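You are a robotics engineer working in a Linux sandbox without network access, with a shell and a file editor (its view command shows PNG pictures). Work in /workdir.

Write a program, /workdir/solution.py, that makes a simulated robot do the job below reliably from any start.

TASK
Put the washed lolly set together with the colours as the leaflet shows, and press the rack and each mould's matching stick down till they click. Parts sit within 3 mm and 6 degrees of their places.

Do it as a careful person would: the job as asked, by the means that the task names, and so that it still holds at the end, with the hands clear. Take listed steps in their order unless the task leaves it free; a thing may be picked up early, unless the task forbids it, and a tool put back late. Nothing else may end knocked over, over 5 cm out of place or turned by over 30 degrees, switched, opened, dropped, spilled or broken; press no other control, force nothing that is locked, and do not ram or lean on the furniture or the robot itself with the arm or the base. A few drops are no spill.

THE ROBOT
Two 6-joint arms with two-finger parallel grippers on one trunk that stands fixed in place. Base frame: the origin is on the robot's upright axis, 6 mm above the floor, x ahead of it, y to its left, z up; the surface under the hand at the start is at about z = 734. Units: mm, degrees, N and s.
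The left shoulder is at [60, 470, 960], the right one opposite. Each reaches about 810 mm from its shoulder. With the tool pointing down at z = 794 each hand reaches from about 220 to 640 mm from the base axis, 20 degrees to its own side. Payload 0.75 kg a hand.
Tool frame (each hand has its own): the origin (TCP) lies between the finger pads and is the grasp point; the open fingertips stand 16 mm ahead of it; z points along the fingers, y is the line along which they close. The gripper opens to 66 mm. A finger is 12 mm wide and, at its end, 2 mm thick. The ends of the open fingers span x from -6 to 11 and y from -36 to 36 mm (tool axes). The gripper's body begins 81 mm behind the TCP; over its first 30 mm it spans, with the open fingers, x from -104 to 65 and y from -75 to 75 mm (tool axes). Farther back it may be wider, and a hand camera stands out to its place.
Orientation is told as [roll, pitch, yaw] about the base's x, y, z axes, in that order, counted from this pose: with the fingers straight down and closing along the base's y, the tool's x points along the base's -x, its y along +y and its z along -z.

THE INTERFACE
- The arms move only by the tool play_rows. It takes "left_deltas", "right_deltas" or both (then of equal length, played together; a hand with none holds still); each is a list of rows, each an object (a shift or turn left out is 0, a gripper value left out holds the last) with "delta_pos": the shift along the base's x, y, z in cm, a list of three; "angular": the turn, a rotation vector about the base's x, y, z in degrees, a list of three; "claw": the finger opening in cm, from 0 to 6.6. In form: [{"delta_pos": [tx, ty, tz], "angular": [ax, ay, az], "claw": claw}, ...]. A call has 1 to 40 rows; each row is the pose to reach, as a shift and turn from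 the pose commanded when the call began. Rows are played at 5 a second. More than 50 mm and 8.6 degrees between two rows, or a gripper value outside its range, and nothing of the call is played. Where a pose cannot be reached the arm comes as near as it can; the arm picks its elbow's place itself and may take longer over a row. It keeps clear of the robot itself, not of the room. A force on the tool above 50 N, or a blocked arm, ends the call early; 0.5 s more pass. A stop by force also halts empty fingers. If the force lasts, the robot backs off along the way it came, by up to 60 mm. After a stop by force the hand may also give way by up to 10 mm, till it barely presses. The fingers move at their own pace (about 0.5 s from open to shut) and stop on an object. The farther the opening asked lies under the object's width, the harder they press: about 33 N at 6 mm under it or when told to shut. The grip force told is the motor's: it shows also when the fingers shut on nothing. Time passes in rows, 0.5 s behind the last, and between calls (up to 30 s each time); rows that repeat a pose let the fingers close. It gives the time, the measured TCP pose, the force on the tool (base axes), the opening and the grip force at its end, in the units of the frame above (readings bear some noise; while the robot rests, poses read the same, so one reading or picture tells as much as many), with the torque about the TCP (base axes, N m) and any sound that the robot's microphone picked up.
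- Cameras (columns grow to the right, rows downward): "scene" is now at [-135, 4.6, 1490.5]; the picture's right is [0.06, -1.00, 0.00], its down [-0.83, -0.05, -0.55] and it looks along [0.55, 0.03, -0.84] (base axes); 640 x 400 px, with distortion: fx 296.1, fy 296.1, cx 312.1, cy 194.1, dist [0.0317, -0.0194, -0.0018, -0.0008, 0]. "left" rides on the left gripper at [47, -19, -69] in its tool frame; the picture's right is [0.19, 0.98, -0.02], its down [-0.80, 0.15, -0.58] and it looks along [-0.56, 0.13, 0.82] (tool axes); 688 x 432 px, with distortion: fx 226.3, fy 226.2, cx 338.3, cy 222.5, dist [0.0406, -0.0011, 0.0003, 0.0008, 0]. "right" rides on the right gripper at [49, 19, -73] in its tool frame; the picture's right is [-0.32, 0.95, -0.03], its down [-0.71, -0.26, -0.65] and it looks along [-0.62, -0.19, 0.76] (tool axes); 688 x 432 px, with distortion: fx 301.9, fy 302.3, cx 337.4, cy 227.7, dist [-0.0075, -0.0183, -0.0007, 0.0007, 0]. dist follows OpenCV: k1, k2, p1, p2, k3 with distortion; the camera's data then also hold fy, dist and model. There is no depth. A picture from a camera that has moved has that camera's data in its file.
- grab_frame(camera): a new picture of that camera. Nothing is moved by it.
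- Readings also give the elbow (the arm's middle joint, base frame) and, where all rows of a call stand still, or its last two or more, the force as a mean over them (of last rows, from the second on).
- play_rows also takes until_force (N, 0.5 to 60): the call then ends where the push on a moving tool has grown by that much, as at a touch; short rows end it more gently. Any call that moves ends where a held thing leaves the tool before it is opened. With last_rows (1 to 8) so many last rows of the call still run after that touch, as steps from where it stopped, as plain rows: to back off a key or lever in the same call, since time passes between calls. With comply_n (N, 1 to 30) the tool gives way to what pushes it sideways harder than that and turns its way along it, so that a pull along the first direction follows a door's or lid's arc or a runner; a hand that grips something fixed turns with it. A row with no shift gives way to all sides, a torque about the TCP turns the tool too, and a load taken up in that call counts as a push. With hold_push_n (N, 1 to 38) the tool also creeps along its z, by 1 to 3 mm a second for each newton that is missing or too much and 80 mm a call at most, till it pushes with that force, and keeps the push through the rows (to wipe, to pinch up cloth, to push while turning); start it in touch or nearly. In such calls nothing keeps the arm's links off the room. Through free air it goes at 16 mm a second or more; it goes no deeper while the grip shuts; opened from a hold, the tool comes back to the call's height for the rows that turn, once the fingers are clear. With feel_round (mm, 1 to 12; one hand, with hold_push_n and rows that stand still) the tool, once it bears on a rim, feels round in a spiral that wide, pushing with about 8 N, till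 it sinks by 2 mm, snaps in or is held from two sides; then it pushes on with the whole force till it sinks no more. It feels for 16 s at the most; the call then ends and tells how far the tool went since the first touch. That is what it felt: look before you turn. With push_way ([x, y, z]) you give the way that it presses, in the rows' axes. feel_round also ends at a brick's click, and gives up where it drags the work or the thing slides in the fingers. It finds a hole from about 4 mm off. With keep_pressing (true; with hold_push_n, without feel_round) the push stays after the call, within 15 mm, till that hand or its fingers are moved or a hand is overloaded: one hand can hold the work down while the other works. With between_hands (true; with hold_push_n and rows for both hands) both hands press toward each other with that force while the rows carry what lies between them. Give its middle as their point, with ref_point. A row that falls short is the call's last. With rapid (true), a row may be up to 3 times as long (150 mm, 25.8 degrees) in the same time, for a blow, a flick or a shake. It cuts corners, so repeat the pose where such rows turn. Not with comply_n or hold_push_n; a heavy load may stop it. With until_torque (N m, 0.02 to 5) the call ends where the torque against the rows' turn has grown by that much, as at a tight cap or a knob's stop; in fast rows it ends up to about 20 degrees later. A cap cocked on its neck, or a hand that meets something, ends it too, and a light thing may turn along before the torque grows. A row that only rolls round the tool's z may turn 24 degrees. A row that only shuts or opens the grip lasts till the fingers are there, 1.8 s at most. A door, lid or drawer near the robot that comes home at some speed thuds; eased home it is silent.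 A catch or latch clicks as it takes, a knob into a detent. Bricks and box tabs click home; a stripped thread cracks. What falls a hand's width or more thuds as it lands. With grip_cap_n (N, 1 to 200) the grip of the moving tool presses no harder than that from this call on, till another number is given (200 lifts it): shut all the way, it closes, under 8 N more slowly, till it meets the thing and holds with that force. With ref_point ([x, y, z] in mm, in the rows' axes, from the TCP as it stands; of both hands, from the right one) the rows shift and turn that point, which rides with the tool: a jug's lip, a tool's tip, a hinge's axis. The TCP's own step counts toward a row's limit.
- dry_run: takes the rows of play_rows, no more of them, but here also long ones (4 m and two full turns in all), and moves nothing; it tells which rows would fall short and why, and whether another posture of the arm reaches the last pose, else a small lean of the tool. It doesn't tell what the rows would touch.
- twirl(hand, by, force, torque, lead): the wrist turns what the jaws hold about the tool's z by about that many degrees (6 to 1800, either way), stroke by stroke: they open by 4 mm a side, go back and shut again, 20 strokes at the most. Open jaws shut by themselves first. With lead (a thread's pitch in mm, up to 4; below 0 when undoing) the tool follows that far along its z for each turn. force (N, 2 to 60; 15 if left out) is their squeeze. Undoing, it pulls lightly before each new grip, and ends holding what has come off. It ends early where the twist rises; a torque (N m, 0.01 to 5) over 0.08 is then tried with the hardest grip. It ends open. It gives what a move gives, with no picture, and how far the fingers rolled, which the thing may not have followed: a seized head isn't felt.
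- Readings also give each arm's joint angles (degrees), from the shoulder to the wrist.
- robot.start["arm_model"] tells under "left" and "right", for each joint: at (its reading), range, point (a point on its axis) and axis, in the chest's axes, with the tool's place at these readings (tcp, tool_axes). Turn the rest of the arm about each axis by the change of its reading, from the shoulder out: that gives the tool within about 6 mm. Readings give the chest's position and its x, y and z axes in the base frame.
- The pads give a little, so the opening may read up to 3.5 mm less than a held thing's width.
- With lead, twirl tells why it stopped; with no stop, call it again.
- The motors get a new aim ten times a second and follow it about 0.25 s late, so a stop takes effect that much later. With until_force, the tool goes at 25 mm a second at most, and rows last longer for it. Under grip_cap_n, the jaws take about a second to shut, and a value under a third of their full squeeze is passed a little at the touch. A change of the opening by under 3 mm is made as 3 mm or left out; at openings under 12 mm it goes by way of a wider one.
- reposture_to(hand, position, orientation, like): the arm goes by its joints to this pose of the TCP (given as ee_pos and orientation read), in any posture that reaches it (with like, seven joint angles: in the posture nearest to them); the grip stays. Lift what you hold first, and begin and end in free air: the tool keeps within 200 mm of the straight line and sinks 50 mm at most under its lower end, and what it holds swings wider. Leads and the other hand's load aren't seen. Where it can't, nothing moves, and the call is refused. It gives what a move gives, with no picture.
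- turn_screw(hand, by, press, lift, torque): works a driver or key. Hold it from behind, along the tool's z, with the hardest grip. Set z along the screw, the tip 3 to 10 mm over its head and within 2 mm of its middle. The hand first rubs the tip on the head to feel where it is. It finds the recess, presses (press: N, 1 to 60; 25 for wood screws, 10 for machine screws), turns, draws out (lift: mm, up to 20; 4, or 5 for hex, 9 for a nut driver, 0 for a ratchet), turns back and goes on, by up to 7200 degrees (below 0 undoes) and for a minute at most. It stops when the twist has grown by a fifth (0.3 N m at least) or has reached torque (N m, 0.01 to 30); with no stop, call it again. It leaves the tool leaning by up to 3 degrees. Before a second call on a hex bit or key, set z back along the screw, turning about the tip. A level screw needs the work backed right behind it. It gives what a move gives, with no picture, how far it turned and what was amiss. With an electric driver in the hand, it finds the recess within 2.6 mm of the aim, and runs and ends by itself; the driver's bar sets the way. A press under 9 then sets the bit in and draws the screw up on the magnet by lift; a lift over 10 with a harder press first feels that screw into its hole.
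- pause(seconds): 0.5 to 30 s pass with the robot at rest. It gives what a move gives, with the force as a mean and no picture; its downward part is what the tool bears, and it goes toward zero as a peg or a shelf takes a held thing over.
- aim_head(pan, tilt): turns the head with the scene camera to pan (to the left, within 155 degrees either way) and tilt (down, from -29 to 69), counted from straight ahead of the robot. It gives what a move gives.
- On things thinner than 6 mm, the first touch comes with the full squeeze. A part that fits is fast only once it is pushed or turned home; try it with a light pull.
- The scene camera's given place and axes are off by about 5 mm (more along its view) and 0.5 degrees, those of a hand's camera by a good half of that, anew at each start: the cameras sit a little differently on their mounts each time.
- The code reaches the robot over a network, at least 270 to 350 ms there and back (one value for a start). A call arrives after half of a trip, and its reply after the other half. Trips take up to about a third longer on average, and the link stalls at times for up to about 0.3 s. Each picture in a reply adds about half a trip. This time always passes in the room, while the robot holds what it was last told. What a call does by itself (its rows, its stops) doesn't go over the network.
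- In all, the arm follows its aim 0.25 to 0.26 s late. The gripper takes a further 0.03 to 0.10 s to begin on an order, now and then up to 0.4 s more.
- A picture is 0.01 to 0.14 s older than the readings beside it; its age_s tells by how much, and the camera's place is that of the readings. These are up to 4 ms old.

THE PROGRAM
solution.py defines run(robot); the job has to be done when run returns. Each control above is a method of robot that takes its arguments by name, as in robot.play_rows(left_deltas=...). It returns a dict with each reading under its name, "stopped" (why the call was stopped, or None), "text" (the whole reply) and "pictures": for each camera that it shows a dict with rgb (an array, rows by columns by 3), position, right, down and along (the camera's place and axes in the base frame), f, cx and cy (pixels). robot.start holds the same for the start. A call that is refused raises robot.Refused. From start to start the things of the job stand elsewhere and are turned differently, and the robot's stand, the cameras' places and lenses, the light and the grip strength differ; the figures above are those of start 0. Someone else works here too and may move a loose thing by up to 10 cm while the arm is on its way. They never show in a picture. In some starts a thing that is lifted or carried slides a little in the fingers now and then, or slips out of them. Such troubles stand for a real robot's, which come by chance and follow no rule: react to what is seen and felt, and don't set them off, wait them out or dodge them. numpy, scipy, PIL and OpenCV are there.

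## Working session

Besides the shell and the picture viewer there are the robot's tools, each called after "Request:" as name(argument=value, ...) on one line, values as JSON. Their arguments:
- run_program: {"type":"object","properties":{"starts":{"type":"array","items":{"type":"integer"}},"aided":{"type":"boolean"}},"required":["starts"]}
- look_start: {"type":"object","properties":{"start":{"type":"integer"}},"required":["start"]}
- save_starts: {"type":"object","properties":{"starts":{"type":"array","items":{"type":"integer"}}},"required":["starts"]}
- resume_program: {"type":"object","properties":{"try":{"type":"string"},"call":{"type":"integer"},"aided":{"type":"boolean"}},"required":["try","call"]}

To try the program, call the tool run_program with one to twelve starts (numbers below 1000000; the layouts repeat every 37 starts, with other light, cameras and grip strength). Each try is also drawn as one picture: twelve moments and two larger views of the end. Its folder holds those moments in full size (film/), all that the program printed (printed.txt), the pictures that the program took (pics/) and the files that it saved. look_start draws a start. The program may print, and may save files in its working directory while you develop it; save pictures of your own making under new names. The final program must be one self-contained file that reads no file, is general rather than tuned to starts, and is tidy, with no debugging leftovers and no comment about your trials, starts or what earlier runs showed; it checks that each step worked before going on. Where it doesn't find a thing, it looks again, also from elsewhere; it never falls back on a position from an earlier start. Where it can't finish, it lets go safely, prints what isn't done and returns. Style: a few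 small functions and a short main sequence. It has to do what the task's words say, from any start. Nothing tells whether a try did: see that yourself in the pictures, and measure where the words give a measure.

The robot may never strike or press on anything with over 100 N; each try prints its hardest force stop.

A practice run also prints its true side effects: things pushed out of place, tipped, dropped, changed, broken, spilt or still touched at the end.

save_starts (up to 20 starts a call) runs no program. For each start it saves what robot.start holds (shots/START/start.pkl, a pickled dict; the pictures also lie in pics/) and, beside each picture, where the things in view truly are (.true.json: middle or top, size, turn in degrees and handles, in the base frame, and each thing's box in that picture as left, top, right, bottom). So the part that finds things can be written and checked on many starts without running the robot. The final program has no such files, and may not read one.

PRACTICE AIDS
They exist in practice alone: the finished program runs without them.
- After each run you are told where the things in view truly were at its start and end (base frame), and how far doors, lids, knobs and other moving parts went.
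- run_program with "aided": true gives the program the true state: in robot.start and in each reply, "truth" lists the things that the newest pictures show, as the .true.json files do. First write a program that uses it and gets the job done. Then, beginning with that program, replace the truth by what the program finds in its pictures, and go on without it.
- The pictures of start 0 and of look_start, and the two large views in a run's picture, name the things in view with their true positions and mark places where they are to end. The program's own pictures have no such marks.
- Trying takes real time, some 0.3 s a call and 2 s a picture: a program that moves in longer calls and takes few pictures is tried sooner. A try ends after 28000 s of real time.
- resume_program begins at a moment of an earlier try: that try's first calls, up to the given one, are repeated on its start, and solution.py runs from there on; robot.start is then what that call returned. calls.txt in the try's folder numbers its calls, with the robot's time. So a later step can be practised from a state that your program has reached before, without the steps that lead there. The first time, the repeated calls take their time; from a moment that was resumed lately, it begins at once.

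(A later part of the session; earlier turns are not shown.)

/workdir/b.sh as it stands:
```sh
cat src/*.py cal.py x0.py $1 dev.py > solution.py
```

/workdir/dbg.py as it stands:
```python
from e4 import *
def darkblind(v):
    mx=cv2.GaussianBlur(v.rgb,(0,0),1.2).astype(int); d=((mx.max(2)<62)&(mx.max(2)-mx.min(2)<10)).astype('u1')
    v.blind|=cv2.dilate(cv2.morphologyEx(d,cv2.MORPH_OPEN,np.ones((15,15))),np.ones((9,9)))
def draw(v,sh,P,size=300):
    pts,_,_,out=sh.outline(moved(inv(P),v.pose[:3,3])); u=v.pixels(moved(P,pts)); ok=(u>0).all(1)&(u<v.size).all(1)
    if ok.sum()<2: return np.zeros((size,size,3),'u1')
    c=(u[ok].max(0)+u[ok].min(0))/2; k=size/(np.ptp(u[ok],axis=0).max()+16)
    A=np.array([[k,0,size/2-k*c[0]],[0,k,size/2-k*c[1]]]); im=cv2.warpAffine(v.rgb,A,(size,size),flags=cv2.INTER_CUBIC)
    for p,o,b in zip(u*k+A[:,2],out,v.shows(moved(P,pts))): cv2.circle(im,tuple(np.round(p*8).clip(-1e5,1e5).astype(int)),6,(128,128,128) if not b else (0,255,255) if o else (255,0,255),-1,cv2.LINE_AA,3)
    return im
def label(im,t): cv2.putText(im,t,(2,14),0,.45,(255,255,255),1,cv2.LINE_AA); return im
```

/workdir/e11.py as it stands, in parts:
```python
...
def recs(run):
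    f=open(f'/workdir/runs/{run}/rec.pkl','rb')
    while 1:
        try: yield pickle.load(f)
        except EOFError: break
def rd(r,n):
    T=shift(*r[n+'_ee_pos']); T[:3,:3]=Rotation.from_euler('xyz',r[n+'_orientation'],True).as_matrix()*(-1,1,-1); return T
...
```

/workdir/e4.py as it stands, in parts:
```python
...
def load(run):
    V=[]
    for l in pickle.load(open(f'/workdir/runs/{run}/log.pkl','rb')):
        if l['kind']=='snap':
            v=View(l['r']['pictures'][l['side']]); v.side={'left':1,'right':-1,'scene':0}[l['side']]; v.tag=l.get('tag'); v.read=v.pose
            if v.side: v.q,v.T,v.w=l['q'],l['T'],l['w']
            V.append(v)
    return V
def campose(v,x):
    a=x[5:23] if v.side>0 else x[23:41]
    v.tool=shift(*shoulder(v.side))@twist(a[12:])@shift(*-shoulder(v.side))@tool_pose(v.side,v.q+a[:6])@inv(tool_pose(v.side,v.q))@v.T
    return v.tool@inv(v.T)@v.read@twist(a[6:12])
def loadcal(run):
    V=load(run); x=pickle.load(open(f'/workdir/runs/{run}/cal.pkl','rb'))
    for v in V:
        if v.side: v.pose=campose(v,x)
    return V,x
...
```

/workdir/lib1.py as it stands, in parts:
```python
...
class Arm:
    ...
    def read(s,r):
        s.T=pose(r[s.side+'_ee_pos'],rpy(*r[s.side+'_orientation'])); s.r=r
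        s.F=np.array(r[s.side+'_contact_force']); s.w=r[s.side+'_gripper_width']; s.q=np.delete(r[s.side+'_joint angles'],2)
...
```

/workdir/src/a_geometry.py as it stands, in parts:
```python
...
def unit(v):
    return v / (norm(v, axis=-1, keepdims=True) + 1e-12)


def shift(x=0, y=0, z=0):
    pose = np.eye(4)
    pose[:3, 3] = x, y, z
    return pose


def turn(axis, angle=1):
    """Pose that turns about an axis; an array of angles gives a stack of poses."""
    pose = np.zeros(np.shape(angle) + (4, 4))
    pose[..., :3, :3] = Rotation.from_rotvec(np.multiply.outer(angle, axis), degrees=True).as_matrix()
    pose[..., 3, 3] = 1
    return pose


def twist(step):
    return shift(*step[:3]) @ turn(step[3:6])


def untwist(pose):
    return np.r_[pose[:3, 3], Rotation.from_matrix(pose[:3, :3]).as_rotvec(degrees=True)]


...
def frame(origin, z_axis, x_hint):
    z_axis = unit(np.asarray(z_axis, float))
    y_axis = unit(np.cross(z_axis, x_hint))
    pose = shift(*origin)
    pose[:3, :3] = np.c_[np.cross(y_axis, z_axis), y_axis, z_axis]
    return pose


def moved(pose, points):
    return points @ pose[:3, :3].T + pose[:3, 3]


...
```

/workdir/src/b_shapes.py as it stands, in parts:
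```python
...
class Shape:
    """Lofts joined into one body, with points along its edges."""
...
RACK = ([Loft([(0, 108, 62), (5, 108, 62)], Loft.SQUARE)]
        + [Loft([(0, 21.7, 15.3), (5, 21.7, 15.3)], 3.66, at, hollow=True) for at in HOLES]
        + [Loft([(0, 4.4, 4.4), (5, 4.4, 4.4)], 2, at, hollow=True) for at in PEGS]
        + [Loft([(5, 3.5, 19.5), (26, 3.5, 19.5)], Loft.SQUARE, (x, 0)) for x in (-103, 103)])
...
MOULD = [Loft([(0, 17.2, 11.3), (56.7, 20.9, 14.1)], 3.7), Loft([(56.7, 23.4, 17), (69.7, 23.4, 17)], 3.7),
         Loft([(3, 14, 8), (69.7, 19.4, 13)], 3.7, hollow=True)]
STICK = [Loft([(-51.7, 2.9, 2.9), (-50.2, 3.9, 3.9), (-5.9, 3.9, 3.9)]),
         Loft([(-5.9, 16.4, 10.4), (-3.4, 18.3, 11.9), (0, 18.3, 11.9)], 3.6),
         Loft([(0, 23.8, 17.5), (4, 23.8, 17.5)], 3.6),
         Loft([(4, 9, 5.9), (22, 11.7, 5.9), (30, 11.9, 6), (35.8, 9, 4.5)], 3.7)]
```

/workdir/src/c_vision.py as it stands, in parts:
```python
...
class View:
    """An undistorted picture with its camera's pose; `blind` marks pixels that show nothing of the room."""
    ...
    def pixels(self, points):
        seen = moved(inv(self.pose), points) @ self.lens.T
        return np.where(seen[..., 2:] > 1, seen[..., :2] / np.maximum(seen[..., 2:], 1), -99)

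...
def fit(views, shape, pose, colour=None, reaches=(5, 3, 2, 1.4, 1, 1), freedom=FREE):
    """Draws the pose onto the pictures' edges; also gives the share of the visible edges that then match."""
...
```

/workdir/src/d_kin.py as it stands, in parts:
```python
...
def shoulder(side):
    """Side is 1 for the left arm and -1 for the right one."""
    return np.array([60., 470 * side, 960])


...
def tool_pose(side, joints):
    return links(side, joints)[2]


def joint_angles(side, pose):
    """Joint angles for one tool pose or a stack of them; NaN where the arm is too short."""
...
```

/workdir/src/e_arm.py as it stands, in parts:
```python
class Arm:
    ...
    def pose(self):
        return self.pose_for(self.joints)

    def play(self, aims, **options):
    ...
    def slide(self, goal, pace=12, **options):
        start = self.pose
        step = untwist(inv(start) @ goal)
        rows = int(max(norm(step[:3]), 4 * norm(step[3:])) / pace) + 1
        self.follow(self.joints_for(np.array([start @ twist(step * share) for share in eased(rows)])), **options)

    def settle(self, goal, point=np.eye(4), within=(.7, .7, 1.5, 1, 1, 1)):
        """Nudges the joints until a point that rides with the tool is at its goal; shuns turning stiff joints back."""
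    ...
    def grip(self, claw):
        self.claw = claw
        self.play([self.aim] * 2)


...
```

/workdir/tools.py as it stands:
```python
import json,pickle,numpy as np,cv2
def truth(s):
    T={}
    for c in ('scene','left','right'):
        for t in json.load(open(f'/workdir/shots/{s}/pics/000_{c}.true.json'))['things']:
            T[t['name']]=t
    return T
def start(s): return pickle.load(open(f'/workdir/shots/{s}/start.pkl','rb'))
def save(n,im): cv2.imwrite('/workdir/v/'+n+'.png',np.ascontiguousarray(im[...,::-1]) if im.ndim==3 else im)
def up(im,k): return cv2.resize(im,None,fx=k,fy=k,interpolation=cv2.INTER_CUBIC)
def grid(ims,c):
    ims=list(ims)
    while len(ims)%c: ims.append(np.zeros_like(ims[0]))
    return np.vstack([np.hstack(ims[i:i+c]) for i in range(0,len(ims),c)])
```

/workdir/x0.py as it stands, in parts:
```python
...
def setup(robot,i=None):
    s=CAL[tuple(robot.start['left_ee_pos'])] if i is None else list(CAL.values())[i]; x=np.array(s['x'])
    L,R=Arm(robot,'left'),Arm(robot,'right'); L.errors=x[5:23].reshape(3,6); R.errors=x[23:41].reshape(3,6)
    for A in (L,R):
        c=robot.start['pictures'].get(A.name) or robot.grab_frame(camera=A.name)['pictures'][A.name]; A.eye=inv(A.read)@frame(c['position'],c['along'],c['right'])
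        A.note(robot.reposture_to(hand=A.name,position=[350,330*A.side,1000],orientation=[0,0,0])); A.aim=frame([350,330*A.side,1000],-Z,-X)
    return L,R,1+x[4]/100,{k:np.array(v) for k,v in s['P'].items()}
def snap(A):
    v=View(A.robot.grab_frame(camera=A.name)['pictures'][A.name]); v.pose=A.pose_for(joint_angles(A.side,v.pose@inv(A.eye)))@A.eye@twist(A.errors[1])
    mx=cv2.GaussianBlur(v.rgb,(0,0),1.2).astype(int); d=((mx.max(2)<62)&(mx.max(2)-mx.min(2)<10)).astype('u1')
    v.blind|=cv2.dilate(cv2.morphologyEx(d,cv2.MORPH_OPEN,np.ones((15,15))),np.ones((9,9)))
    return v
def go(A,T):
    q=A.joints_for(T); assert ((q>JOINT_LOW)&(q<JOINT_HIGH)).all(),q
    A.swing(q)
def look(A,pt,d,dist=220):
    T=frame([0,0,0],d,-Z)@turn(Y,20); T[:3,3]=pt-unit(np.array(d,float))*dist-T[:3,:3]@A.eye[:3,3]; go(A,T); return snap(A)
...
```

```bash
cd /workdir && cut -c1-220 $(ls -d runs/* | tail -1)/log.txt
```

```text
[384.52 102.83 792.19] 0.9612277867528272
pre [-0.54  0.27  1.37 -0.31  0.14  0.25] 0.9
shut left t 144.5 pos [307.86 301.63 805.31] aim-read [-1.   -1.26  0.54] F [ 0.1 -0.2  6.7] w 29.5 32.3
own [-0.29 -1.52  0.4  -0.93 -0.02 -0.16] 0.8
other [ 0.62 -2.28 -0.49 -1.02  0.26  0.4 ] 0.78
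down left t 167.0 pos [414.51  46.75 814.52] aim-read [-0.2  -2.48  0.26] F [ 2.1 -0.8 10.1] w 29.5 33.1
[-1.06 -0.49  1.41 -0.14  0.15  0.03]
down left t 168.8 pos [415.55  45.24 814.02] aim-read [ -1.14  -1.19 -13.42] F [-1.3  4.4 23.7] w 29.9 32.6
[-3.46 -2.09  0.96 -0.6   0.86 -0.12]
in [-1.36 -1.68  0.   -0.25 -0.36 -0.12] 0.73
pre [ 0.06  1.68  0.72 -1.97 -0.12  2.06] 0.8
shut right t 191.0 pos [297.14 -94.18 768.92] aim-read [2.32 1.21 2.2 ] F [1.8 1.6 3.8] w 6.5 33.0
own [-1.    0.75  0.77  1.47 -0.03  0.04] 0.85
[  65.74   26.65  108.46 -113.92   41.28  -96.1 ] [  37.72   27.12  104.4   111.18   45.06 -104.41]
offered [ 1.22 -1.18  1.91  3.26  0.26  0.31] 0.94
both [-0.18 -1.5   0.46  2.99  0.24  0.27] 0.7892976588628763
shut left t 220.3 pos [399.09  22.88 936.22] aim-read [ 1.02 -3.48  9.05] F [-5.3  5.1  2.6] w 10.4 33.7
 right t 205.4 pos [392.49 -26.95 919.74] aim-read [-0.08  1.13  2.97] F [1.4 1.2 1.7] w 6.5 33.0
taken [-0.91  1.93  0.53 -3.13 -0.13 -2.96] 0.73
own [ 3.79 -2.64 -4.51 -0.03  2.    3.67] 0.47
other [-0.87  0.   -3.58  2.37 -0.47  0.67] 0.45
-2 left t 259.9 pos [418.25  46.2  837.68] aim-read [-1.6  -0.43 -3.59] F [-0.2  0.3  5.8] w 10.4 32.9
[-2.3  -1.53  5.77 -0.4   0.47  0.22]
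-8 left t 261.6 pos [418.11  45.68 836.76] aim-read [-0.14  0.96 -8.58] F [ 4.5 -4.4 17.3] w 10.4 32.9
[-2.9  -1.45  4.86 -0.6   0.67  0.13]
-14 left t 263.5 pos [417.76  43.91 836.04] aim-read [  0.16   2.61 -14.01] F [-7.9  8.4 19.3] w 10.4 32.8
[-4.95 -1.2   4.18 -0.84  1.37  0.32]
-20 left t 265.7 pos [417.7   41.67 835.26] aim-read [  0.64   5.22 -19.48] F [-2.   1.5 24.1] w 10.4 33.0
[-7.33 -1.19  3.43 -1.04  1.76  0.04]
end [-4.71 -1.35  4.3   1.63 -0.54 -3.7 ] 0.48
```

Request:
resume_program(try="014_start0", call=141)

```text
start 0: the program ran to its end; ended at 305 s after 20 calls; force stops 0; side effects: none; picture: runs/015_start0/film.png
truly, at the start (base frame, mm): lolly stand middle [547.0, 101.0, 768.0], turned -96.0 degrees; yellow lolly mould middle [311.0, 298.0, 768.0], turned -173.0 degrees; green lolly mould middle [656.0, 429.0, 767.0], turned -172.0 degrees; red lolly mould middle [471.0, 340.0, 768.0], turned -12.0 degrees; purple lolly mould middle [407.0, 320.0, 768.0], turned -59.0 degrees; orange lolly mould middle [551.0, 265.0, 768.0], turned -140.0 degrees; blue lolly mould middle [632.0, 346.0, 768.0], turned -94.0 degrees; lolly rack middle [372.0, 148.0, 746.0], turned 99.0 degrees; yellow lolly stick middle [312.0, -110.0, 754.0], turned 40.0 degrees; green lolly stick middle [596.0, -132.0, 754.0], turned -38.0 degrees; red lolly stick middle [532.0, -94.0, 780.0], turned 54.0 degrees; purple lolly stick middle [605.0, -203.0, 752.0], turned -153.0 degrees; orange lolly stick middle [476.0, -191.0, 768.0], turned 13.0 degrees; blue lolly stick middle [343.0, -186.0, 754.0], turned -125.0 degrees; pump collar middle [400.0, 431.0, 750.0], turned 91.0 degrees; pump barrel middle [567.0, 517.0, 789.0], turned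 -117.0 degrees
truly, at the end (base frame, mm): lolly stand middle [391.0, 96.0, 768.0], turned -90.0 degrees; yellow lolly mould middle [423.0, 35.0, 776.0], turned -90.0 degrees; green lolly mould middle [656.0, 429.0, 767.0], turned -172.0 degrees; red lolly mould middle [471.0, 340.0, 768.0], turned -12.0 degrees; purple lolly mould middle [407.0, 320.0, 768.0], turned -59.0 degrees; orange lolly mould middle [551.0, 265.0, 768.0], turned -140.0 degrees; blue lolly mould middle [632.0, 346.0, 768.0], turned -94.0 degrees; lolly rack middle [391.0, 96.0, 805.0], turned 90.0 degrees; yellow lolly stick middle [421.0, 42.0, 805.0], turned 89.0 degrees; green lolly stick middle [596.0, -132.0, 754.0], turned -38.0 degrees; red lolly stick middle [532.0, -94.0, 780.0], turned 54.0 degrees; purple lolly stick middle [605.0, -203.0, 752.0], turned -153.0 degrees; orange lolly stick middle [476.0, -191.0, 768.0], turned 13.0 degrees; blue lolly stick middle [343.0, -186.0, 754.0], turned -125.0 degrees; stick block middle [460.0, -134.0, 748.0], turned -89.0 degrees; lolly set leaflet middle [772.0, 46.0, 867.0], turned -91.0 degrees
real 28 cpu 0 ['[386.57  99.88 791.73]', '']
```

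```bash
cd /workdir && cut -c1-220 runs/015*/log.txt
```

```text
[386.42  99.52 791.98] 0.8804523424878837
0 [-1.45 -0.03  5.4  -0.03  0.11 -0.1 ] [ 1.5 -1.1  6.9]
4 [-1.52 -0.19  4.95  0.08  0.52  0.05] [ 1.2 -1.3 13.5]
8 [-1.57 -0.2   4.64 -0.02  0.62  0.06] [ 1.2 -1.6 16.4]
12 [-1.67 -0.2   4.64 -0.02  0.62  0.06] [ 4.5 -6.  18.1]
16 [-1.58 -0.1   4.44 -0.02  0.63  0.15] [ 2.6 -4.1 21.3]
20 [-1.48 -0.03  4.15 -0.12  0.63  0.07] [  9.  -11.4  28.7]
24 [-0.84  0.33  3.98 -0.21  0.53 -0.02] [ 0.5 -3.4 30.6]
28 [-0.84  0.4   3.88 -0.29  0.52 -0.2 ] [  7.8 -10.4  33.6]
32 [-0.8   0.48  3.8  -0.3   0.42 -0.19] [  8.5 -11.5  36.3]
[386.57  99.88 791.73]
```

```bash
cd /workdir && python -c "
from tools import *
import glob
p=sorted(glob.glob('runs/015_start0/pics/*t.png')); print(p[-7:]); a=cv2.imread('runs/014_start0/pics/176_right.png')[...,::-1]
save('p',grid([up(a[30:190,280:440],3)]+[cv2.resize(cv2.imread(x)[20:140,260:380,::-1],(480,480),interpolation=cv2.INTER_CUBIC) for x in p[-2:]],3))"
```

```text
['runs/015_start0/pics/178_left.png', 'runs/015_start0/pics/180_right.png', 'runs/015_start0/pics/184_right.png', 'runs/015_start0/pics/199_right.png']
```

View /workdir/v/p.png

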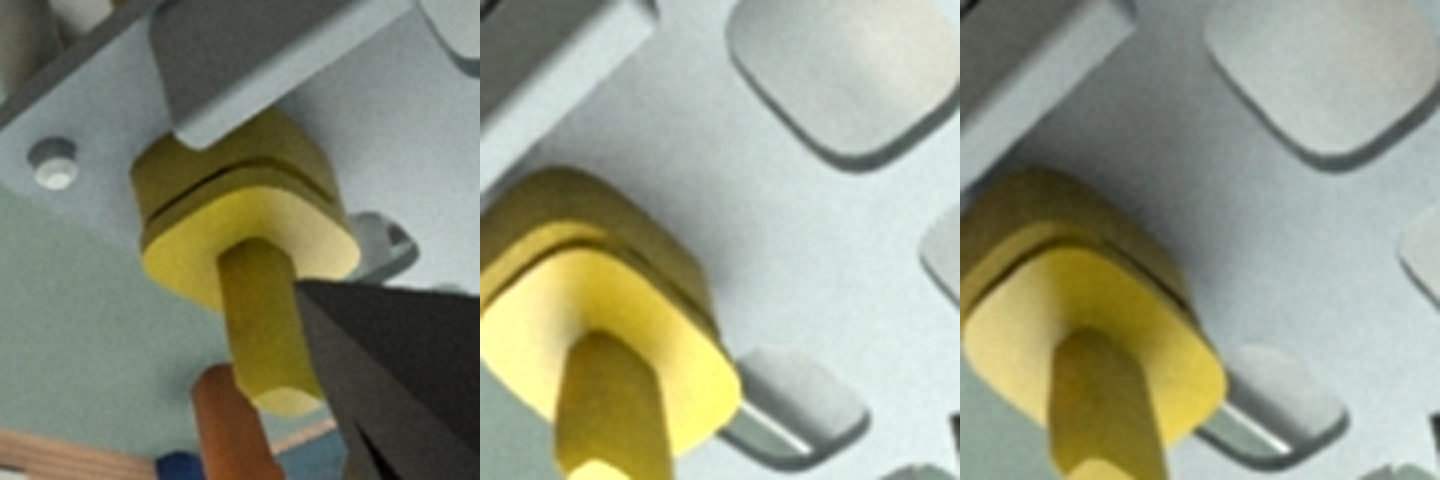

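```bash
cd /workdir && cat > x6.py <<'E'
def run(robot):
    L,R,k,P=setup(robot,0); p=np.array([415,42,800.])
    for A,d in ((R,[1,.6,-.35]),(R,[.1,1,-.45]),(R,[-.5,1,-.6]),(L,[.7,-1,-.45])):
        T=frame([0,0,0],d,Z)@turn(Y,20); T[:3,3]=p-unit(np.array(d,float))*185-T[:3,:3]@A.eye[:3,3]
        if A is L: go(R,frame([350,-300,1000],-Z,-X))
        try: go(A,T); A.play([A.aim]); snap(A)
        except AssertionError as e: print(e)
    for n in ('yellow lolly mould','yellow lolly stick','lolly rack'): print(REC.truth[n])
E
sh b.sh x6.py; tail -2 runs/015_start0/calls.txt
```

```text
160 304.6 s play_rows
161 304.9 s grab_frame
```

Request:
resume_program(try="015_start0", call=160, aided=true)

```text
start 0: the program ran to its end; ended at 340 s after 15 calls; force stops 2, the hardest at 62 N; side effects: none; picture: runs/016_start0/film.png
truly, at the start (base frame, mm): lolly stand middle [547.0, 101.0, 768.0], turned -96.0 degrees; yellow lolly mould middle [311.0, 298.0, 768.0], turned -173.0 degrees; green lolly mould middle [656.0, 429.0, 767.0], turned -172.0 degrees; red lolly mould middle [471.0, 340.0, 768.0], turned -12.0 degrees; purple lolly mould middle [407.0, 320.0, 768.0], turned -59.0 degrees; orange lolly mould middle [551.0, 265.0, 768.0], turned -140.0 degrees; blue lolly mould middle [632.0, 346.0, 768.0], turned -94.0 degrees; lolly rack middle [372.0, 148.0, 746.0], turned 99.0 degrees; yellow lolly stick middle [312.0, -110.0, 754.0], turned 40.0 degrees; green lolly stick middle [596.0, -132.0, 754.0], turned -38.0 degrees; red lolly stick middle [532.0, -94.0, 780.0], turned 54.0 degrees; purple lolly stick middle [605.0, -203.0, 752.0], turned -153.0 degrees; orange lolly stick middle [476.0, -191.0, 768.0], turned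 13.0 degrees; blue lolly stick middle [343.0, -186.0, 754.0], turned -125.0 degrees; pump collar middle [400.0, 431.0, 750.0], turned 91.0 degrees; pump barrel middle [567.0, 517.0, 789.0], turned -117.0 degrees
truly, at the end (base frame, mm): lolly stand middle [391.0, 96.0, 768.0], turned -90.0 degrees; yellow lolly mould middle [423.0, 35.0, 776.0], turned -90.0 degrees; green lolly mould middle [656.0, 429.0, 767.0], turned -172.0 degrees; red lolly mould middle [471.0, 340.0, 768.0], turned -12.0 degrees; purple lolly mould middle [407.0, 320.0, 768.0], turned -59.0 degrees; orange lolly mould middle [551.0, 265.0, 768.0], turned -140.0 degrees; blue lolly mould middle [632.0, 346.0, 768.0], turned -94.0 degrees; lolly rack middle [391.0, 96.0, 805.0], turned 90.0 degrees; yellow lolly stick middle [421.0, 42.0, 805.0], turned 89.0 degrees; green lolly stick middle [631.0, -124.0, 754.0], turned -15.0 degrees; red lolly stick middle [576.0, -107.0, 780.0], turned 63.0 degrees; purple lolly stick middle [627.0, -211.0, 751.0], turned 178.0 degrees; orange lolly stick middle [525.0, -216.0, 766.0], turned 2.0 degrees; blue lolly stick middle [340.0, -192.0, 754.0], turned -155.0 degrees; drive plate middle [403.0, -393.0, 762.0], turned -81.0 degrees; crank grip middle [507.0, -329.0, 748.0], turned 126.0 degrees
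real 22 cpu 0 ["{'name': 'lolly rack', 'centre': [391.0, 96.0, 805.0], 'size': [210.0, 120.0, 25.0], 'yaw': 90.0, 'tilt': 0, 'foot_top_z': [792.0, 817.0]}", '']
```

```bash
cd /workdir && cut -c1-320 runs/016*/log.txt;  python -c "
from tools import *
import glob
p=sorted(glob.glob('runs/016_start0/pics/*t.png')); print(p[-7:])
save('p',grid([cv2.imread(x)[...,::-1] for x in p[2:]],2))"
```

```text
   [5 t318.4] None ["right hand out of reach, approached as far as the arm can: row 40 (row 40: the arm would meet the robot's body; short by 10.0 mm and 3.0 degrees)"]
   [6 t319.4] None ["right hand out of reach, approached as far as the arm can: row 1 (row 1: the arm would meet the robot's body; short by 16.0 mm and 4.0 degrees)"]
   [9 t329.6] stopped in row 39 (right hand): the force on the tool passed its limit at 50 N (the readings are from after the stop); the commanded pose is now the measured one ['stops so far: 1, the hardest at 50 N', 'stopped in row 39 (right hand): the force on the tool passed its limit at 50 N (the readings are from 
   [10 t330.7] None ['stops so far: 1, the hardest at 50 N']
   [12 t333.0] stopped in row 5 (right hand): the force on the tool passed its limit at 62 N (the readings are from after the stop); the commanded pose is now the measured one ['stops so far: 2, the hardest at 62 N', 'stopped in row 5 (right hand): the force on the tool passed its limit at 62 N (the readings are from a
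   [13 t334.1] None ['stops so far: 2, the hardest at 62 N']
   [15 t339.9] None ['stops so far: 2, the hardest at 62 N']
[ 47.91  47.8  133.82 177.42  90.77  -0.48]
{'name': 'yellow lolly mould', 'centre': [423.0, 35.0, 776.0], 'size': [44.0, 32.0, 68.0], 'yaw': -90.0, 'tilt': 4, 'foot_top_z': [740.0, 811.0]}
{'name': 'yellow lolly stick', 'centre': [421.0, 42.0, 805.0], 'size': [46.0, 34.0, 85.0], 'yaw': 89.0, 'tilt': 8, 'foot_top_z': [759.0, 851.0]}
{'name': 'lolly rack', 'centre': [391.0, 96.0, 805.0], 'size': [210.0, 120.0, 25.0], 'yaw': 90.0, 'tilt': 0, 'foot_top_z': [792.0, 817.0]}
['runs/016_start0/pics/201_left.png', 'runs/016_start0/pics/203_right.png', 'runs/016_start0/pics/208_right.png', 'runs/016_start0/pics/212_right.png', 'runs/016_start0/pics/215_right.png']
```

View /workdir/v/p.png

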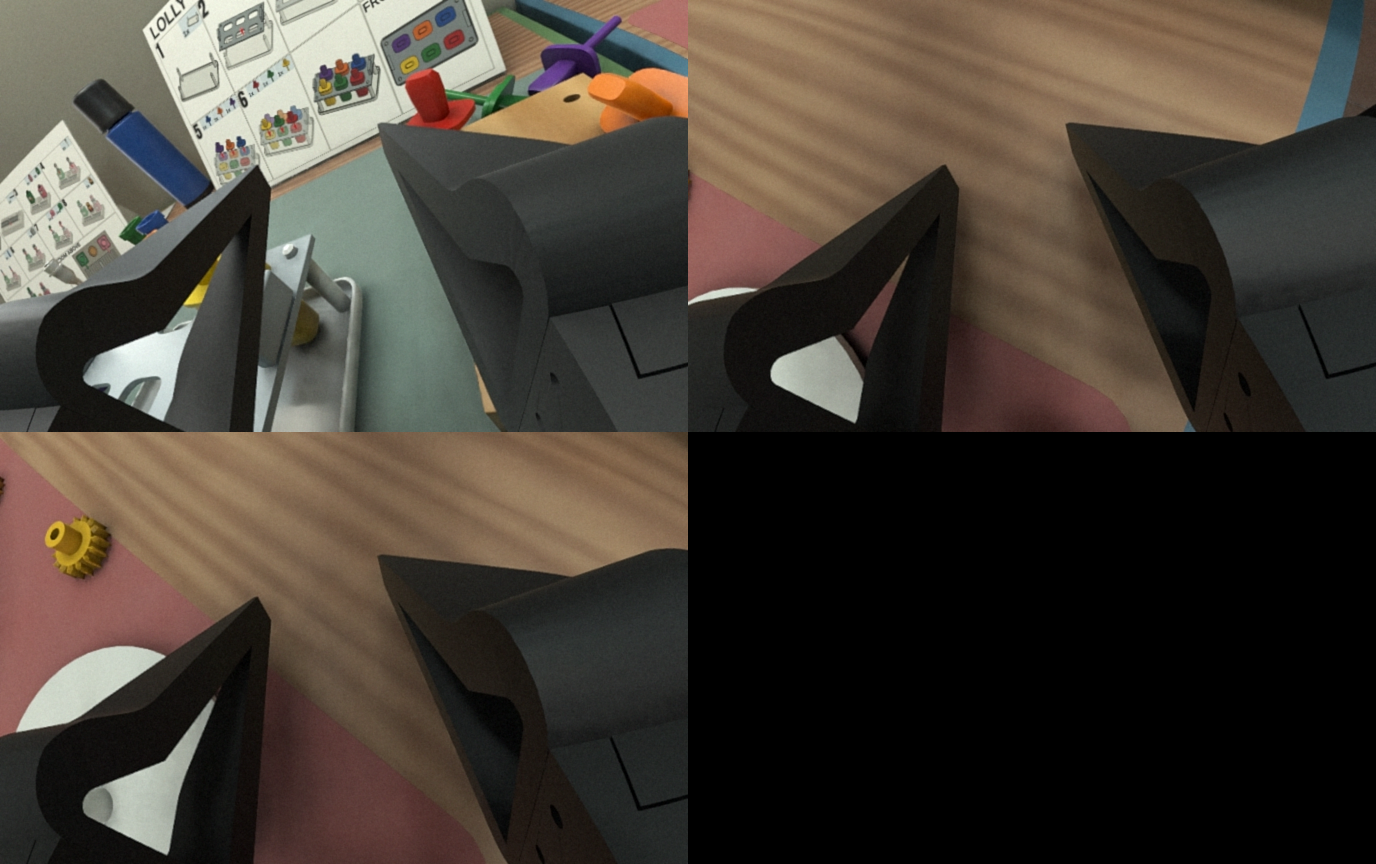

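```bash
cd /workdir
cat > e12.py <<'E'
from e11 import *
from dbg import *
import glob,os
def views(run,x=None):
    out={}; files={int(os.path.basename(f)[:3]):f for f in glob.glob(f'runs/{run}/pics/*.png')}; files.pop(0,None); fl=[files[k] for k in sorted(files)]; last=None
    for n,kw,r,i in recs(run):
        if not isinstance(r,dict): continue
        if n!='grab_frame': last=r; continue
        c=kw['camera']; f=fl.pop(0); assert c in f
        v=View(dict(r['pictures'][c],rgb=cv2.imread(f)[...,::-1].copy())); v.side={'left':1,'right':-1,'scene':0}[c]; v.read=v.pose
        if v.side:
            v.T=rd(last,c); v.q=joint_angles(v.side,v.T); v.w=last[c+'_gripper_width']; v.last=last
            if x is not None: v.pose=campose(v,x)
        out[int(os.path.basename(f)[:3])]=v
    return out
FINGER=np.array([(16,6.5,2.5),(-22,19,15),(-33,29,24),(-45,32,28),(-72,27,28)])
def rings(w,s): return np.array([[(a*x,s*(w/2+u),z) for a in(-1,1) for u in(0,t)] for z,x,t in FINGER])
def show(v,T,w):
    im=np.uint8(255*(v.rgb/255)**.6)
    for s in(-1,1):
        R=rings(w,s)
        for a,b in zip(R,R[1:]): cv2.polylines(im,[cv2.convexHull(v.pixels(moved(T,np.r_[a,b])).round().astype(np.int32))],True,(255,0,0))
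    return im
if __name__=='__main__':
    x=pickle.load(open('runs/006_start0/cal.pkl','rb')); V=views('014_start0',x); W=loadcal('006_start13')[0]
    ims=[show(v,v.read@inv(inv(v.T)@v.read) if 0 else v.tool,v.w) for v in (V[150],V[163],V[164],W[8])]
    save('p',grid(ims,2))
E
python e12.py
```

```text
(no output)
```

View /workdir/v/p.png

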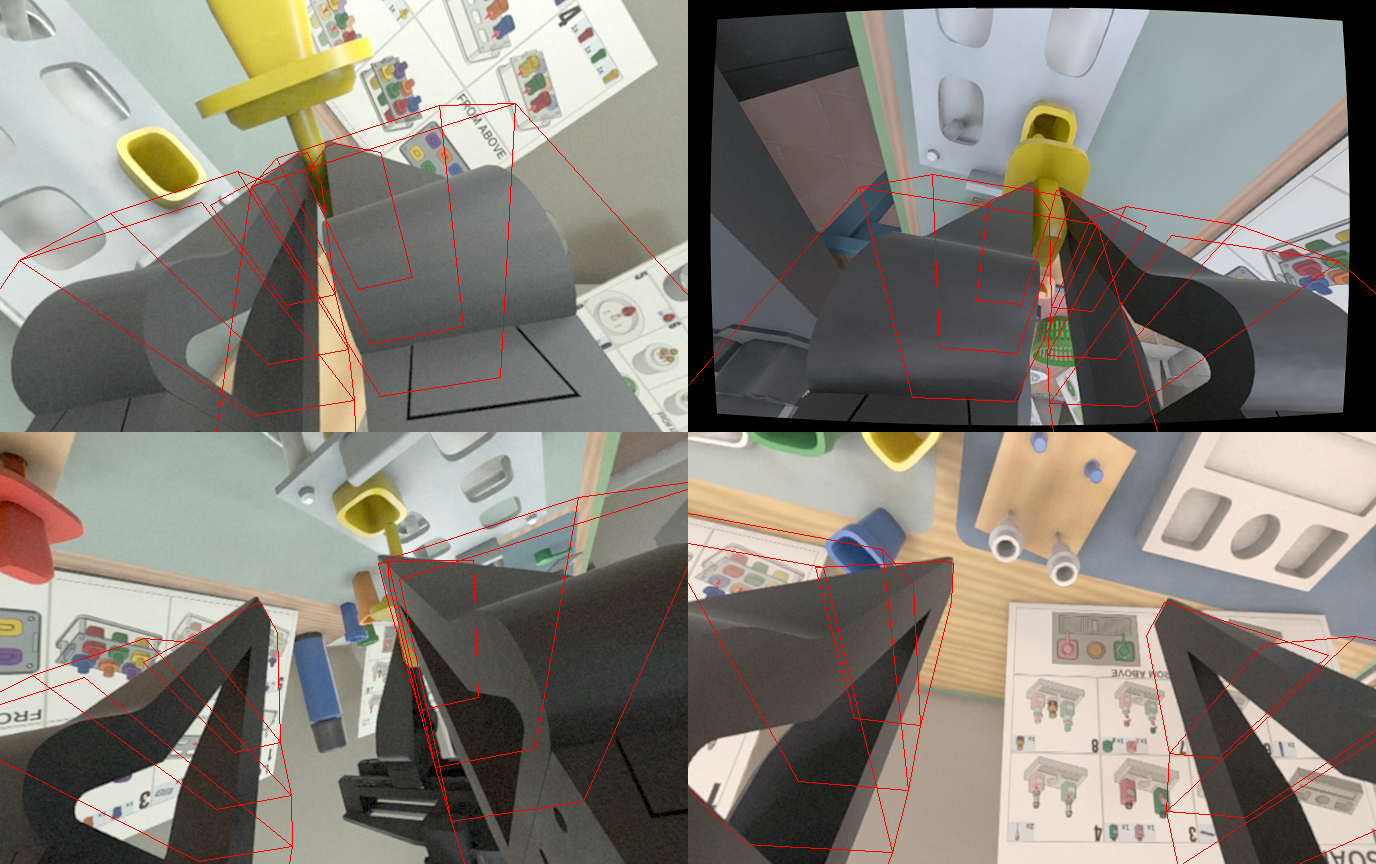

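```bash
cd /workdir && cat > e13.py <<'E'
from e12 import *
x=pickle.load(open('runs/006_start0/cal.pkl','rb')); V=views('014_start0',x); D=[]
def dark(vs):
    m=np.median([cv2.GaussianBlur(v.rgb,(0,0),1).max(2) for v in vs],0); return m<78
for s in (0,13,35,10):
    W=loadcal(f'006_start{s}')[0]
    for side in (1,-1):
        vs=[v for v in W if v.side==side and v.tag in('rack','survey')]; D.append((vs[3],vs[3].tool,vs[3].w,dark(vs),1))
    if s==0:
        H=[v for v in W if v.tag=='hand']
        for v in W:
            if v.tag=='fing': D.append((v,v.tool,v.w,dark([v]),.5))
def mask(v,T,w,F):
    m=np.zeros(v.blind.shape,'u1')
    for s in(-1,1):
        R=np.array([[(a,s*(w/2+u),z) for a in(x0,x1) for u in(0,t)] for z,x0,x1,t in F])
        for a,b in zip(R,R[1:]): cv2.fillConvexPoly(m,cv2.convexHull(v.pixels(moved(T,np.r_[a,b])).round().astype(np.int32)),1)
    return m
def cost(F): return sum(k*((((m:=mask(v,T,w,F))>0)&~d&(v.blind==0)).sum()+2*((m==0)&d&(v.blind==0)).sum()) for v,T,w,d,k in D)
F=np.array([(16,-6,6,2.5),(-25,-19,16,15),(-35,-25,27,20),(-47,-28,31,22),(-68,-25,25,26.)]); c=cost(F)
for h in (3,2,2,1,1,.5):
    for i in np.ndindex(5,4):
        if i in((0,0),(4,0)): continue
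        for sg in(1,-1):
            G=F.copy(); G[i]+=sg*h; g=cost(G)
            if g<c-20: F,c=G,g; break
print(F)
def ov(v,T,w,F):
    im=np.uint8(255*(v.rgb/255)**.6); m=mask(v,T,w,F); im[(cv2.dilate(m,np.ones((3,3)))-m)>0]=255,0,0; return im
logs=[l for l in pickle.load(open('runs/006_start0/log.pkl','rb')) if l.get('tag')=='hand']; a=x[5:23]
ims=[ov(v,v.tool,v.w,F) for v in (V[150],V[163])]
for i in (1,3):
    T=shift(*shoulder(1))@twist(a[12:])@shift(*-shoulder(1))@tool_pose(1,joint_angles(1,logs[i]['other'])+a[:6]); ims.append(ov(H[i],T,66,F))
save('p',grid(ims,2))
E
python e13.py
```

```text
[[ 16.   -1.5   8.    2.5]
 [-22.   -9.5  16.   18.5]
 [-42.  -15.5  24.   18. ]
 [-51.5 -18.5  31.   25. ]
 [-68.  -15.5  15.5  26.5]]
```

View /workdir/v/p.png

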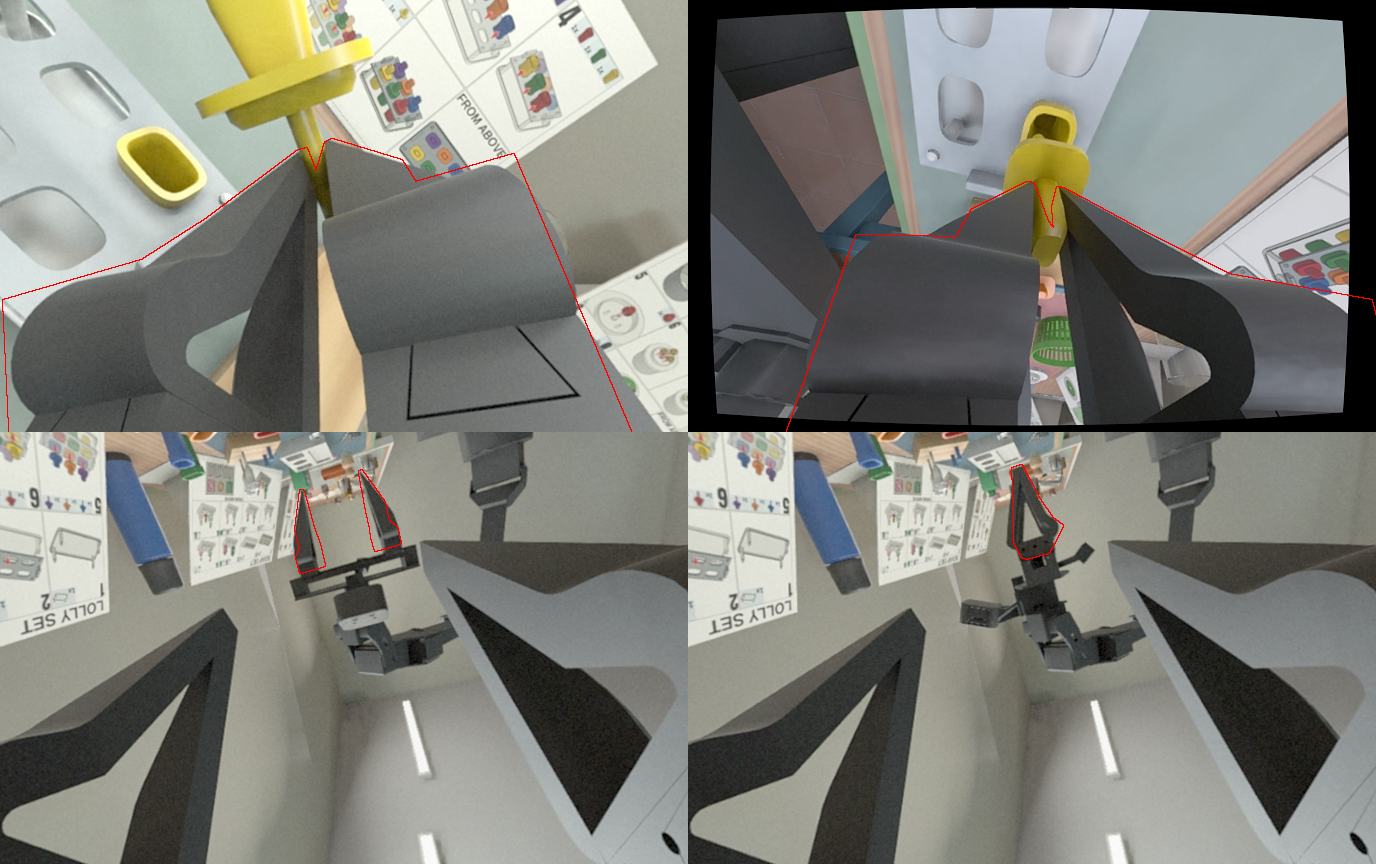

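```bash
cd /workdir && cat >> src/d_kin.py <<'E'


# cuts across a finger, in the tool's frame: z, x from, x to, and its inner and outer side counted from the pad
FINGER = np.array([(16, -2, 8, 0, 2.5), (-22, -9.5, 16, 2, 17), (-42, -14, 24, 3, 21), (-52, -17, 31, 3, 25),
                   (-68, -16, 20, 3, 27)])
HAND_BALLS = np.array([(4, y, -88, 25) for y in (-58, -29, 0, 29, 58)]
                      + [(52, y, -83, 18) for y in (-18, 18)] + [(-92, y, -116, 29) for y in (-10, 10)]
                      + [(-55, 0, -120, 26), (0, 0, -125, 42), (0, 0, -165, 38)], float)


def finger_corners(width, side):
    return np.array([[(x, side * (width / 2 + y), cut[0]) for x in cut[1:3] for y in cut[3:]] for cut in FINGER])


def hand_balls(width):
    """Balls (x, y, z, radius) that fill the hand at this opening."""
    balls = []
    for z in (14.5, 10, 4, -3, -12, -23, -37, -52):
        x0, x1, inner, outer = (np.interp(-z, -FINGER[:, 0], column) for column in FINGER.T[1:])
        radius = (outer - inner) / 2
        balls += [(x, side * (width / 2 + inner + radius), z, radius)
                  for x in np.linspace(x0 + radius, x1 - radius, 3 if z > 0 else 2) for side in (-1, 1)]
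    return np.vstack([balls, HAND_BALLS])
E
cat >> e12.py <<'E'
def fmask(v):
    for s in(-1,1):
        R=finger_corners(v.w,s)
        for a,b in zip(R,R[1:]):
            h=cv2.convexHull(v.pixels(moved(v.tool,np.r_[a,b])).round().astype(np.int32)); cv2.fillConvexPoly(v.blind,h,1); cv2.polylines(v.blind,[h],True,1,5)
    return v
E
cat > e14.py <<'E'
from e12 import *
x=pickle.load(open('runs/006_start0/cal.pkl','rb')); V=views('014_start0',x); k=1+x[4]/100; SS=Shape(STICK,k); SM=Shape(MOULD,k)
for v in V.values():
    if v.side: fmask(v)
def tilt(a,b,x): return frame([0,0,0],[np.sin(np.radians(a)),np.sin(np.radians(b)),-np.cos(np.radians(a or b))],x)
G2=shift(z=8*k)@tilt(-10,0,X)@shift(z=-16); v=V[163]; ims=[]
P=v.tool@inv(G2)
for vs in ([v],[v,V[164]]):
    Q,sc=fit(vs,SS,P,'yellow',(8,8,5,5,3,2,1.4,1,1)); print(untwist(inv(P)@Q),sc)
ims+=[draw(v,SS,P,400),draw(v,SS,Q,400),draw(V[164],SS,Q,400)]
u=V[155]; a=x[5:23]; T=shift(*shoulder(1))@twist(a[12:])@shift(*-shoulder(1))@tool_pose(1,joint_angles(1,rd(u.last,'left'))+a[:6]); P=T@inv(G2)
Q,sc=fit([u],SS,P,'yellow',(8,8,5,5,3,2,1.4,1,1)); print(untwist(inv(P)@Q),sc); ims+=[draw(u,SS,P,400),draw(u,SS,Q,400),cv2.resize(V[149].rgb[50:300,220:470],(400,400))]
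save('p',grid(ims,3))
E
python e14.py
```

```text
[ 0.74 -0.1   1.36  4.17 -3.37  1.12] 0.5
[ 0.12 -0.06  0.74  0.07 -1.18 -0.86] 0.6258503401360545
[-0.44  1.57  1.35 -3.15 -0.24 -3.23] 0.7301587301587301
```

View /workdir/v/p.png

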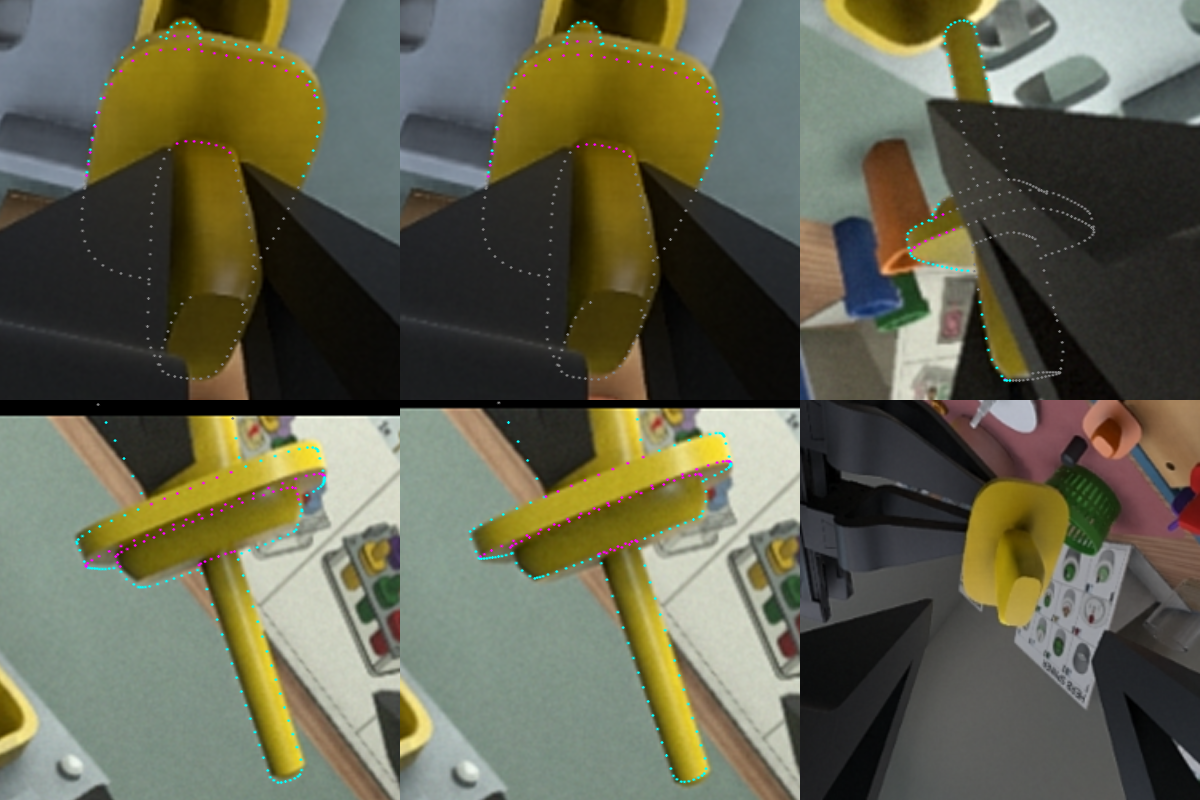

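```bash
cd /workdir && cat > x5.py <<'E'
def tilt(a,b,x): return frame([0,0,0],[np.sin(np.radians(a)),np.sin(np.radians(b)),-np.cos(np.radians(a or b))],x)
def run(robot):
    L,R,k,P=setup(robot,0); L.claw=0; sh=Shape(RACK,k,4); SM=Shape(MOULD,k); SS=Shape(STICK,k); rack=shift(386,101,792.3)@turn(Z,90)
    rack,sc=fit([look(R,rack[:3,3],[.4,1,-.9],280)],sh,rack); print(rack[:3,3],sc)
    seat=rack@shift(-60*k,-30*k,18*k); G2=shift(z=8*k)@tilt(-10,0,X)@shift(z=-16)
    go(L,shift(z=70)@seat@G2); L.slide(shift(z=11)@seat@G2); print(L.settle(shift(z=11)@seat,inv(G2),within=(1,1,2,2,2,2))); snap(L);snap(R); L.slide(shift(z=1)@seat@G2,4,touching=True)
    q0=joint_angles(1,L.aim); q=L.joints; J=(tool_pose(1,q+np.eye(6)*.01)-tool_pose(1,q))[:,2,3]/np.radians(.01)/1000
    for F in range(0,36,4):
        L.play([tool_pose(1,q0-J*F/np.array([2.5,4.8,4.2,1,1.5,.5]))]*2); print(F,untwist(inv(seat)@L.pose@inv(G2)),L.force)
        if 'snap' in L.reply['text']: break
    L.play([tool_pose(1,q0)]); L.grip(30); L.slide(shift(z=60)@L.pose); print(fit([snap(R)],sh,rack)[0][:3,3]); snap(L)
    for n in ('yellow lolly mould','yellow lolly stick'): print(REC.truth[n])
    go(L,frame([350,330,1000],-Z,-X)); go(R,frame([350,-330,1000],-Z,-X))
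    for T in (frame([350,150,800],-Z,-X),frame([350,150,800],-Z,X),frame([350,150,900],-Z,-X),frame([450,150,800],[1,0,-1],-Z),frame([350,470,780],-Z,-X),frame([350,50,870],-Y,Z)):
      for x in range(420,100,-10):
        T[0,3]=x; r=robot.dry_run(left_deltas=[dict(delta_pos=list((T-L.aim)[:3,3]/10),angular=list(untwist(T@inv(L.aim))[3:]))])
        if 'body' in r['text']: print(T[:3,2],T[:3,0],T[:3,3],joint_angles(1,T)); break
E
sh b.sh x5.py; sed -n 119,123p runs/014_start0/calls.txt
```

```text
119 216.6 s grab_frame
120 218.6 s play_rows
121 220.3 s play_rows
122 221.8 s play_rows
123 224.0 s play_rows
```

Request:
resume_program(try="014_start0", call=122, aided=true)

```text
start 0: the program ran to its end; ended at 333 s after 179 calls; force stops 0; side effects: none; picture: runs/017_start0/film.png
truly, at the start (base frame, mm): lolly stand middle [547.0, 101.0, 768.0], turned -96.0 degrees; yellow lolly mould middle [311.0, 298.0, 768.0], turned -173.0 degrees; green lolly mould middle [656.0, 429.0, 767.0], turned -172.0 degrees; red lolly mould middle [471.0, 340.0, 768.0], turned -12.0 degrees; purple lolly mould middle [407.0, 320.0, 768.0], turned -59.0 degrees; orange lolly mould middle [551.0, 265.0, 768.0], turned -140.0 degrees; blue lolly mould middle [632.0, 346.0, 768.0], turned -94.0 degrees; lolly rack middle [372.0, 148.0, 746.0], turned 99.0 degrees; yellow lolly stick middle [312.0, -110.0, 754.0], turned 40.0 degrees; green lolly stick middle [596.0, -132.0, 754.0], turned -38.0 degrees; red lolly stick middle [532.0, -94.0, 780.0], turned 54.0 degrees; purple lolly stick middle [605.0, -203.0, 752.0], turned -153.0 degrees; orange lolly stick middle [476.0, -191.0, 768.0], turned 13.0 degrees; blue lolly stick middle [343.0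, -186.0, 754.0], turned -125.0 degrees; pump collar middle [400.0, 431.0, 750.0], turned 91.0 degrees; pump barrel middle [567.0, 517.0, 789.0], turned -117.0 degrees
truly, at the end (base frame, mm): lolly stand middle [391.0, 67.0, 768.0], turned -93.0 degrees; yellow lolly mould middle [414.0, 5.0, 776.0], turned -92.0 degrees; green lolly mould middle [656.0, 429.0, 767.0], turned -172.0 degrees; red lolly mould middle [471.0, 340.0, 768.0], turned -12.0 degrees; purple lolly mould middle [407.0, 320.0, 768.0], turned -59.0 degrees; orange lolly mould middle [551.0, 265.0, 768.0], turned -140.0 degrees; blue lolly mould middle [632.0, 346.0, 768.0], turned -94.0 degrees; lolly rack middle [391.0, 67.0, 805.0], turned 87.0 degrees; yellow lolly stick middle [421.0, 67.0, 809.0], turned -93.0 degrees; green lolly stick middle [596.0, -132.0, 754.0], turned -38.0 degrees; red lolly stick middle [532.0, -94.0, 780.0], turned 54.0 degrees; purple lolly stick middle [605.0, -203.0, 752.0], turned -153.0 degrees; orange lolly stick middle [476.0, -191.0, 768.0], turned 13.0 degrees; blue lolly stick middle [343.0, -186.0, 754.0], turned -125.0 degrees; drive plate middle [403.0, -393.0, 762.0], turned -81.0 degrees; pump collar middle [400.0, 431.0, 750.0], turned 91.0 degrees
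real 86 cpu 1 ['[-0. -1. -0.] [ 0. -0.  1.] [190.  50. 870.] [ 59.44  35.84 138.08 149.3   84.77   3.1 ]', '']
```

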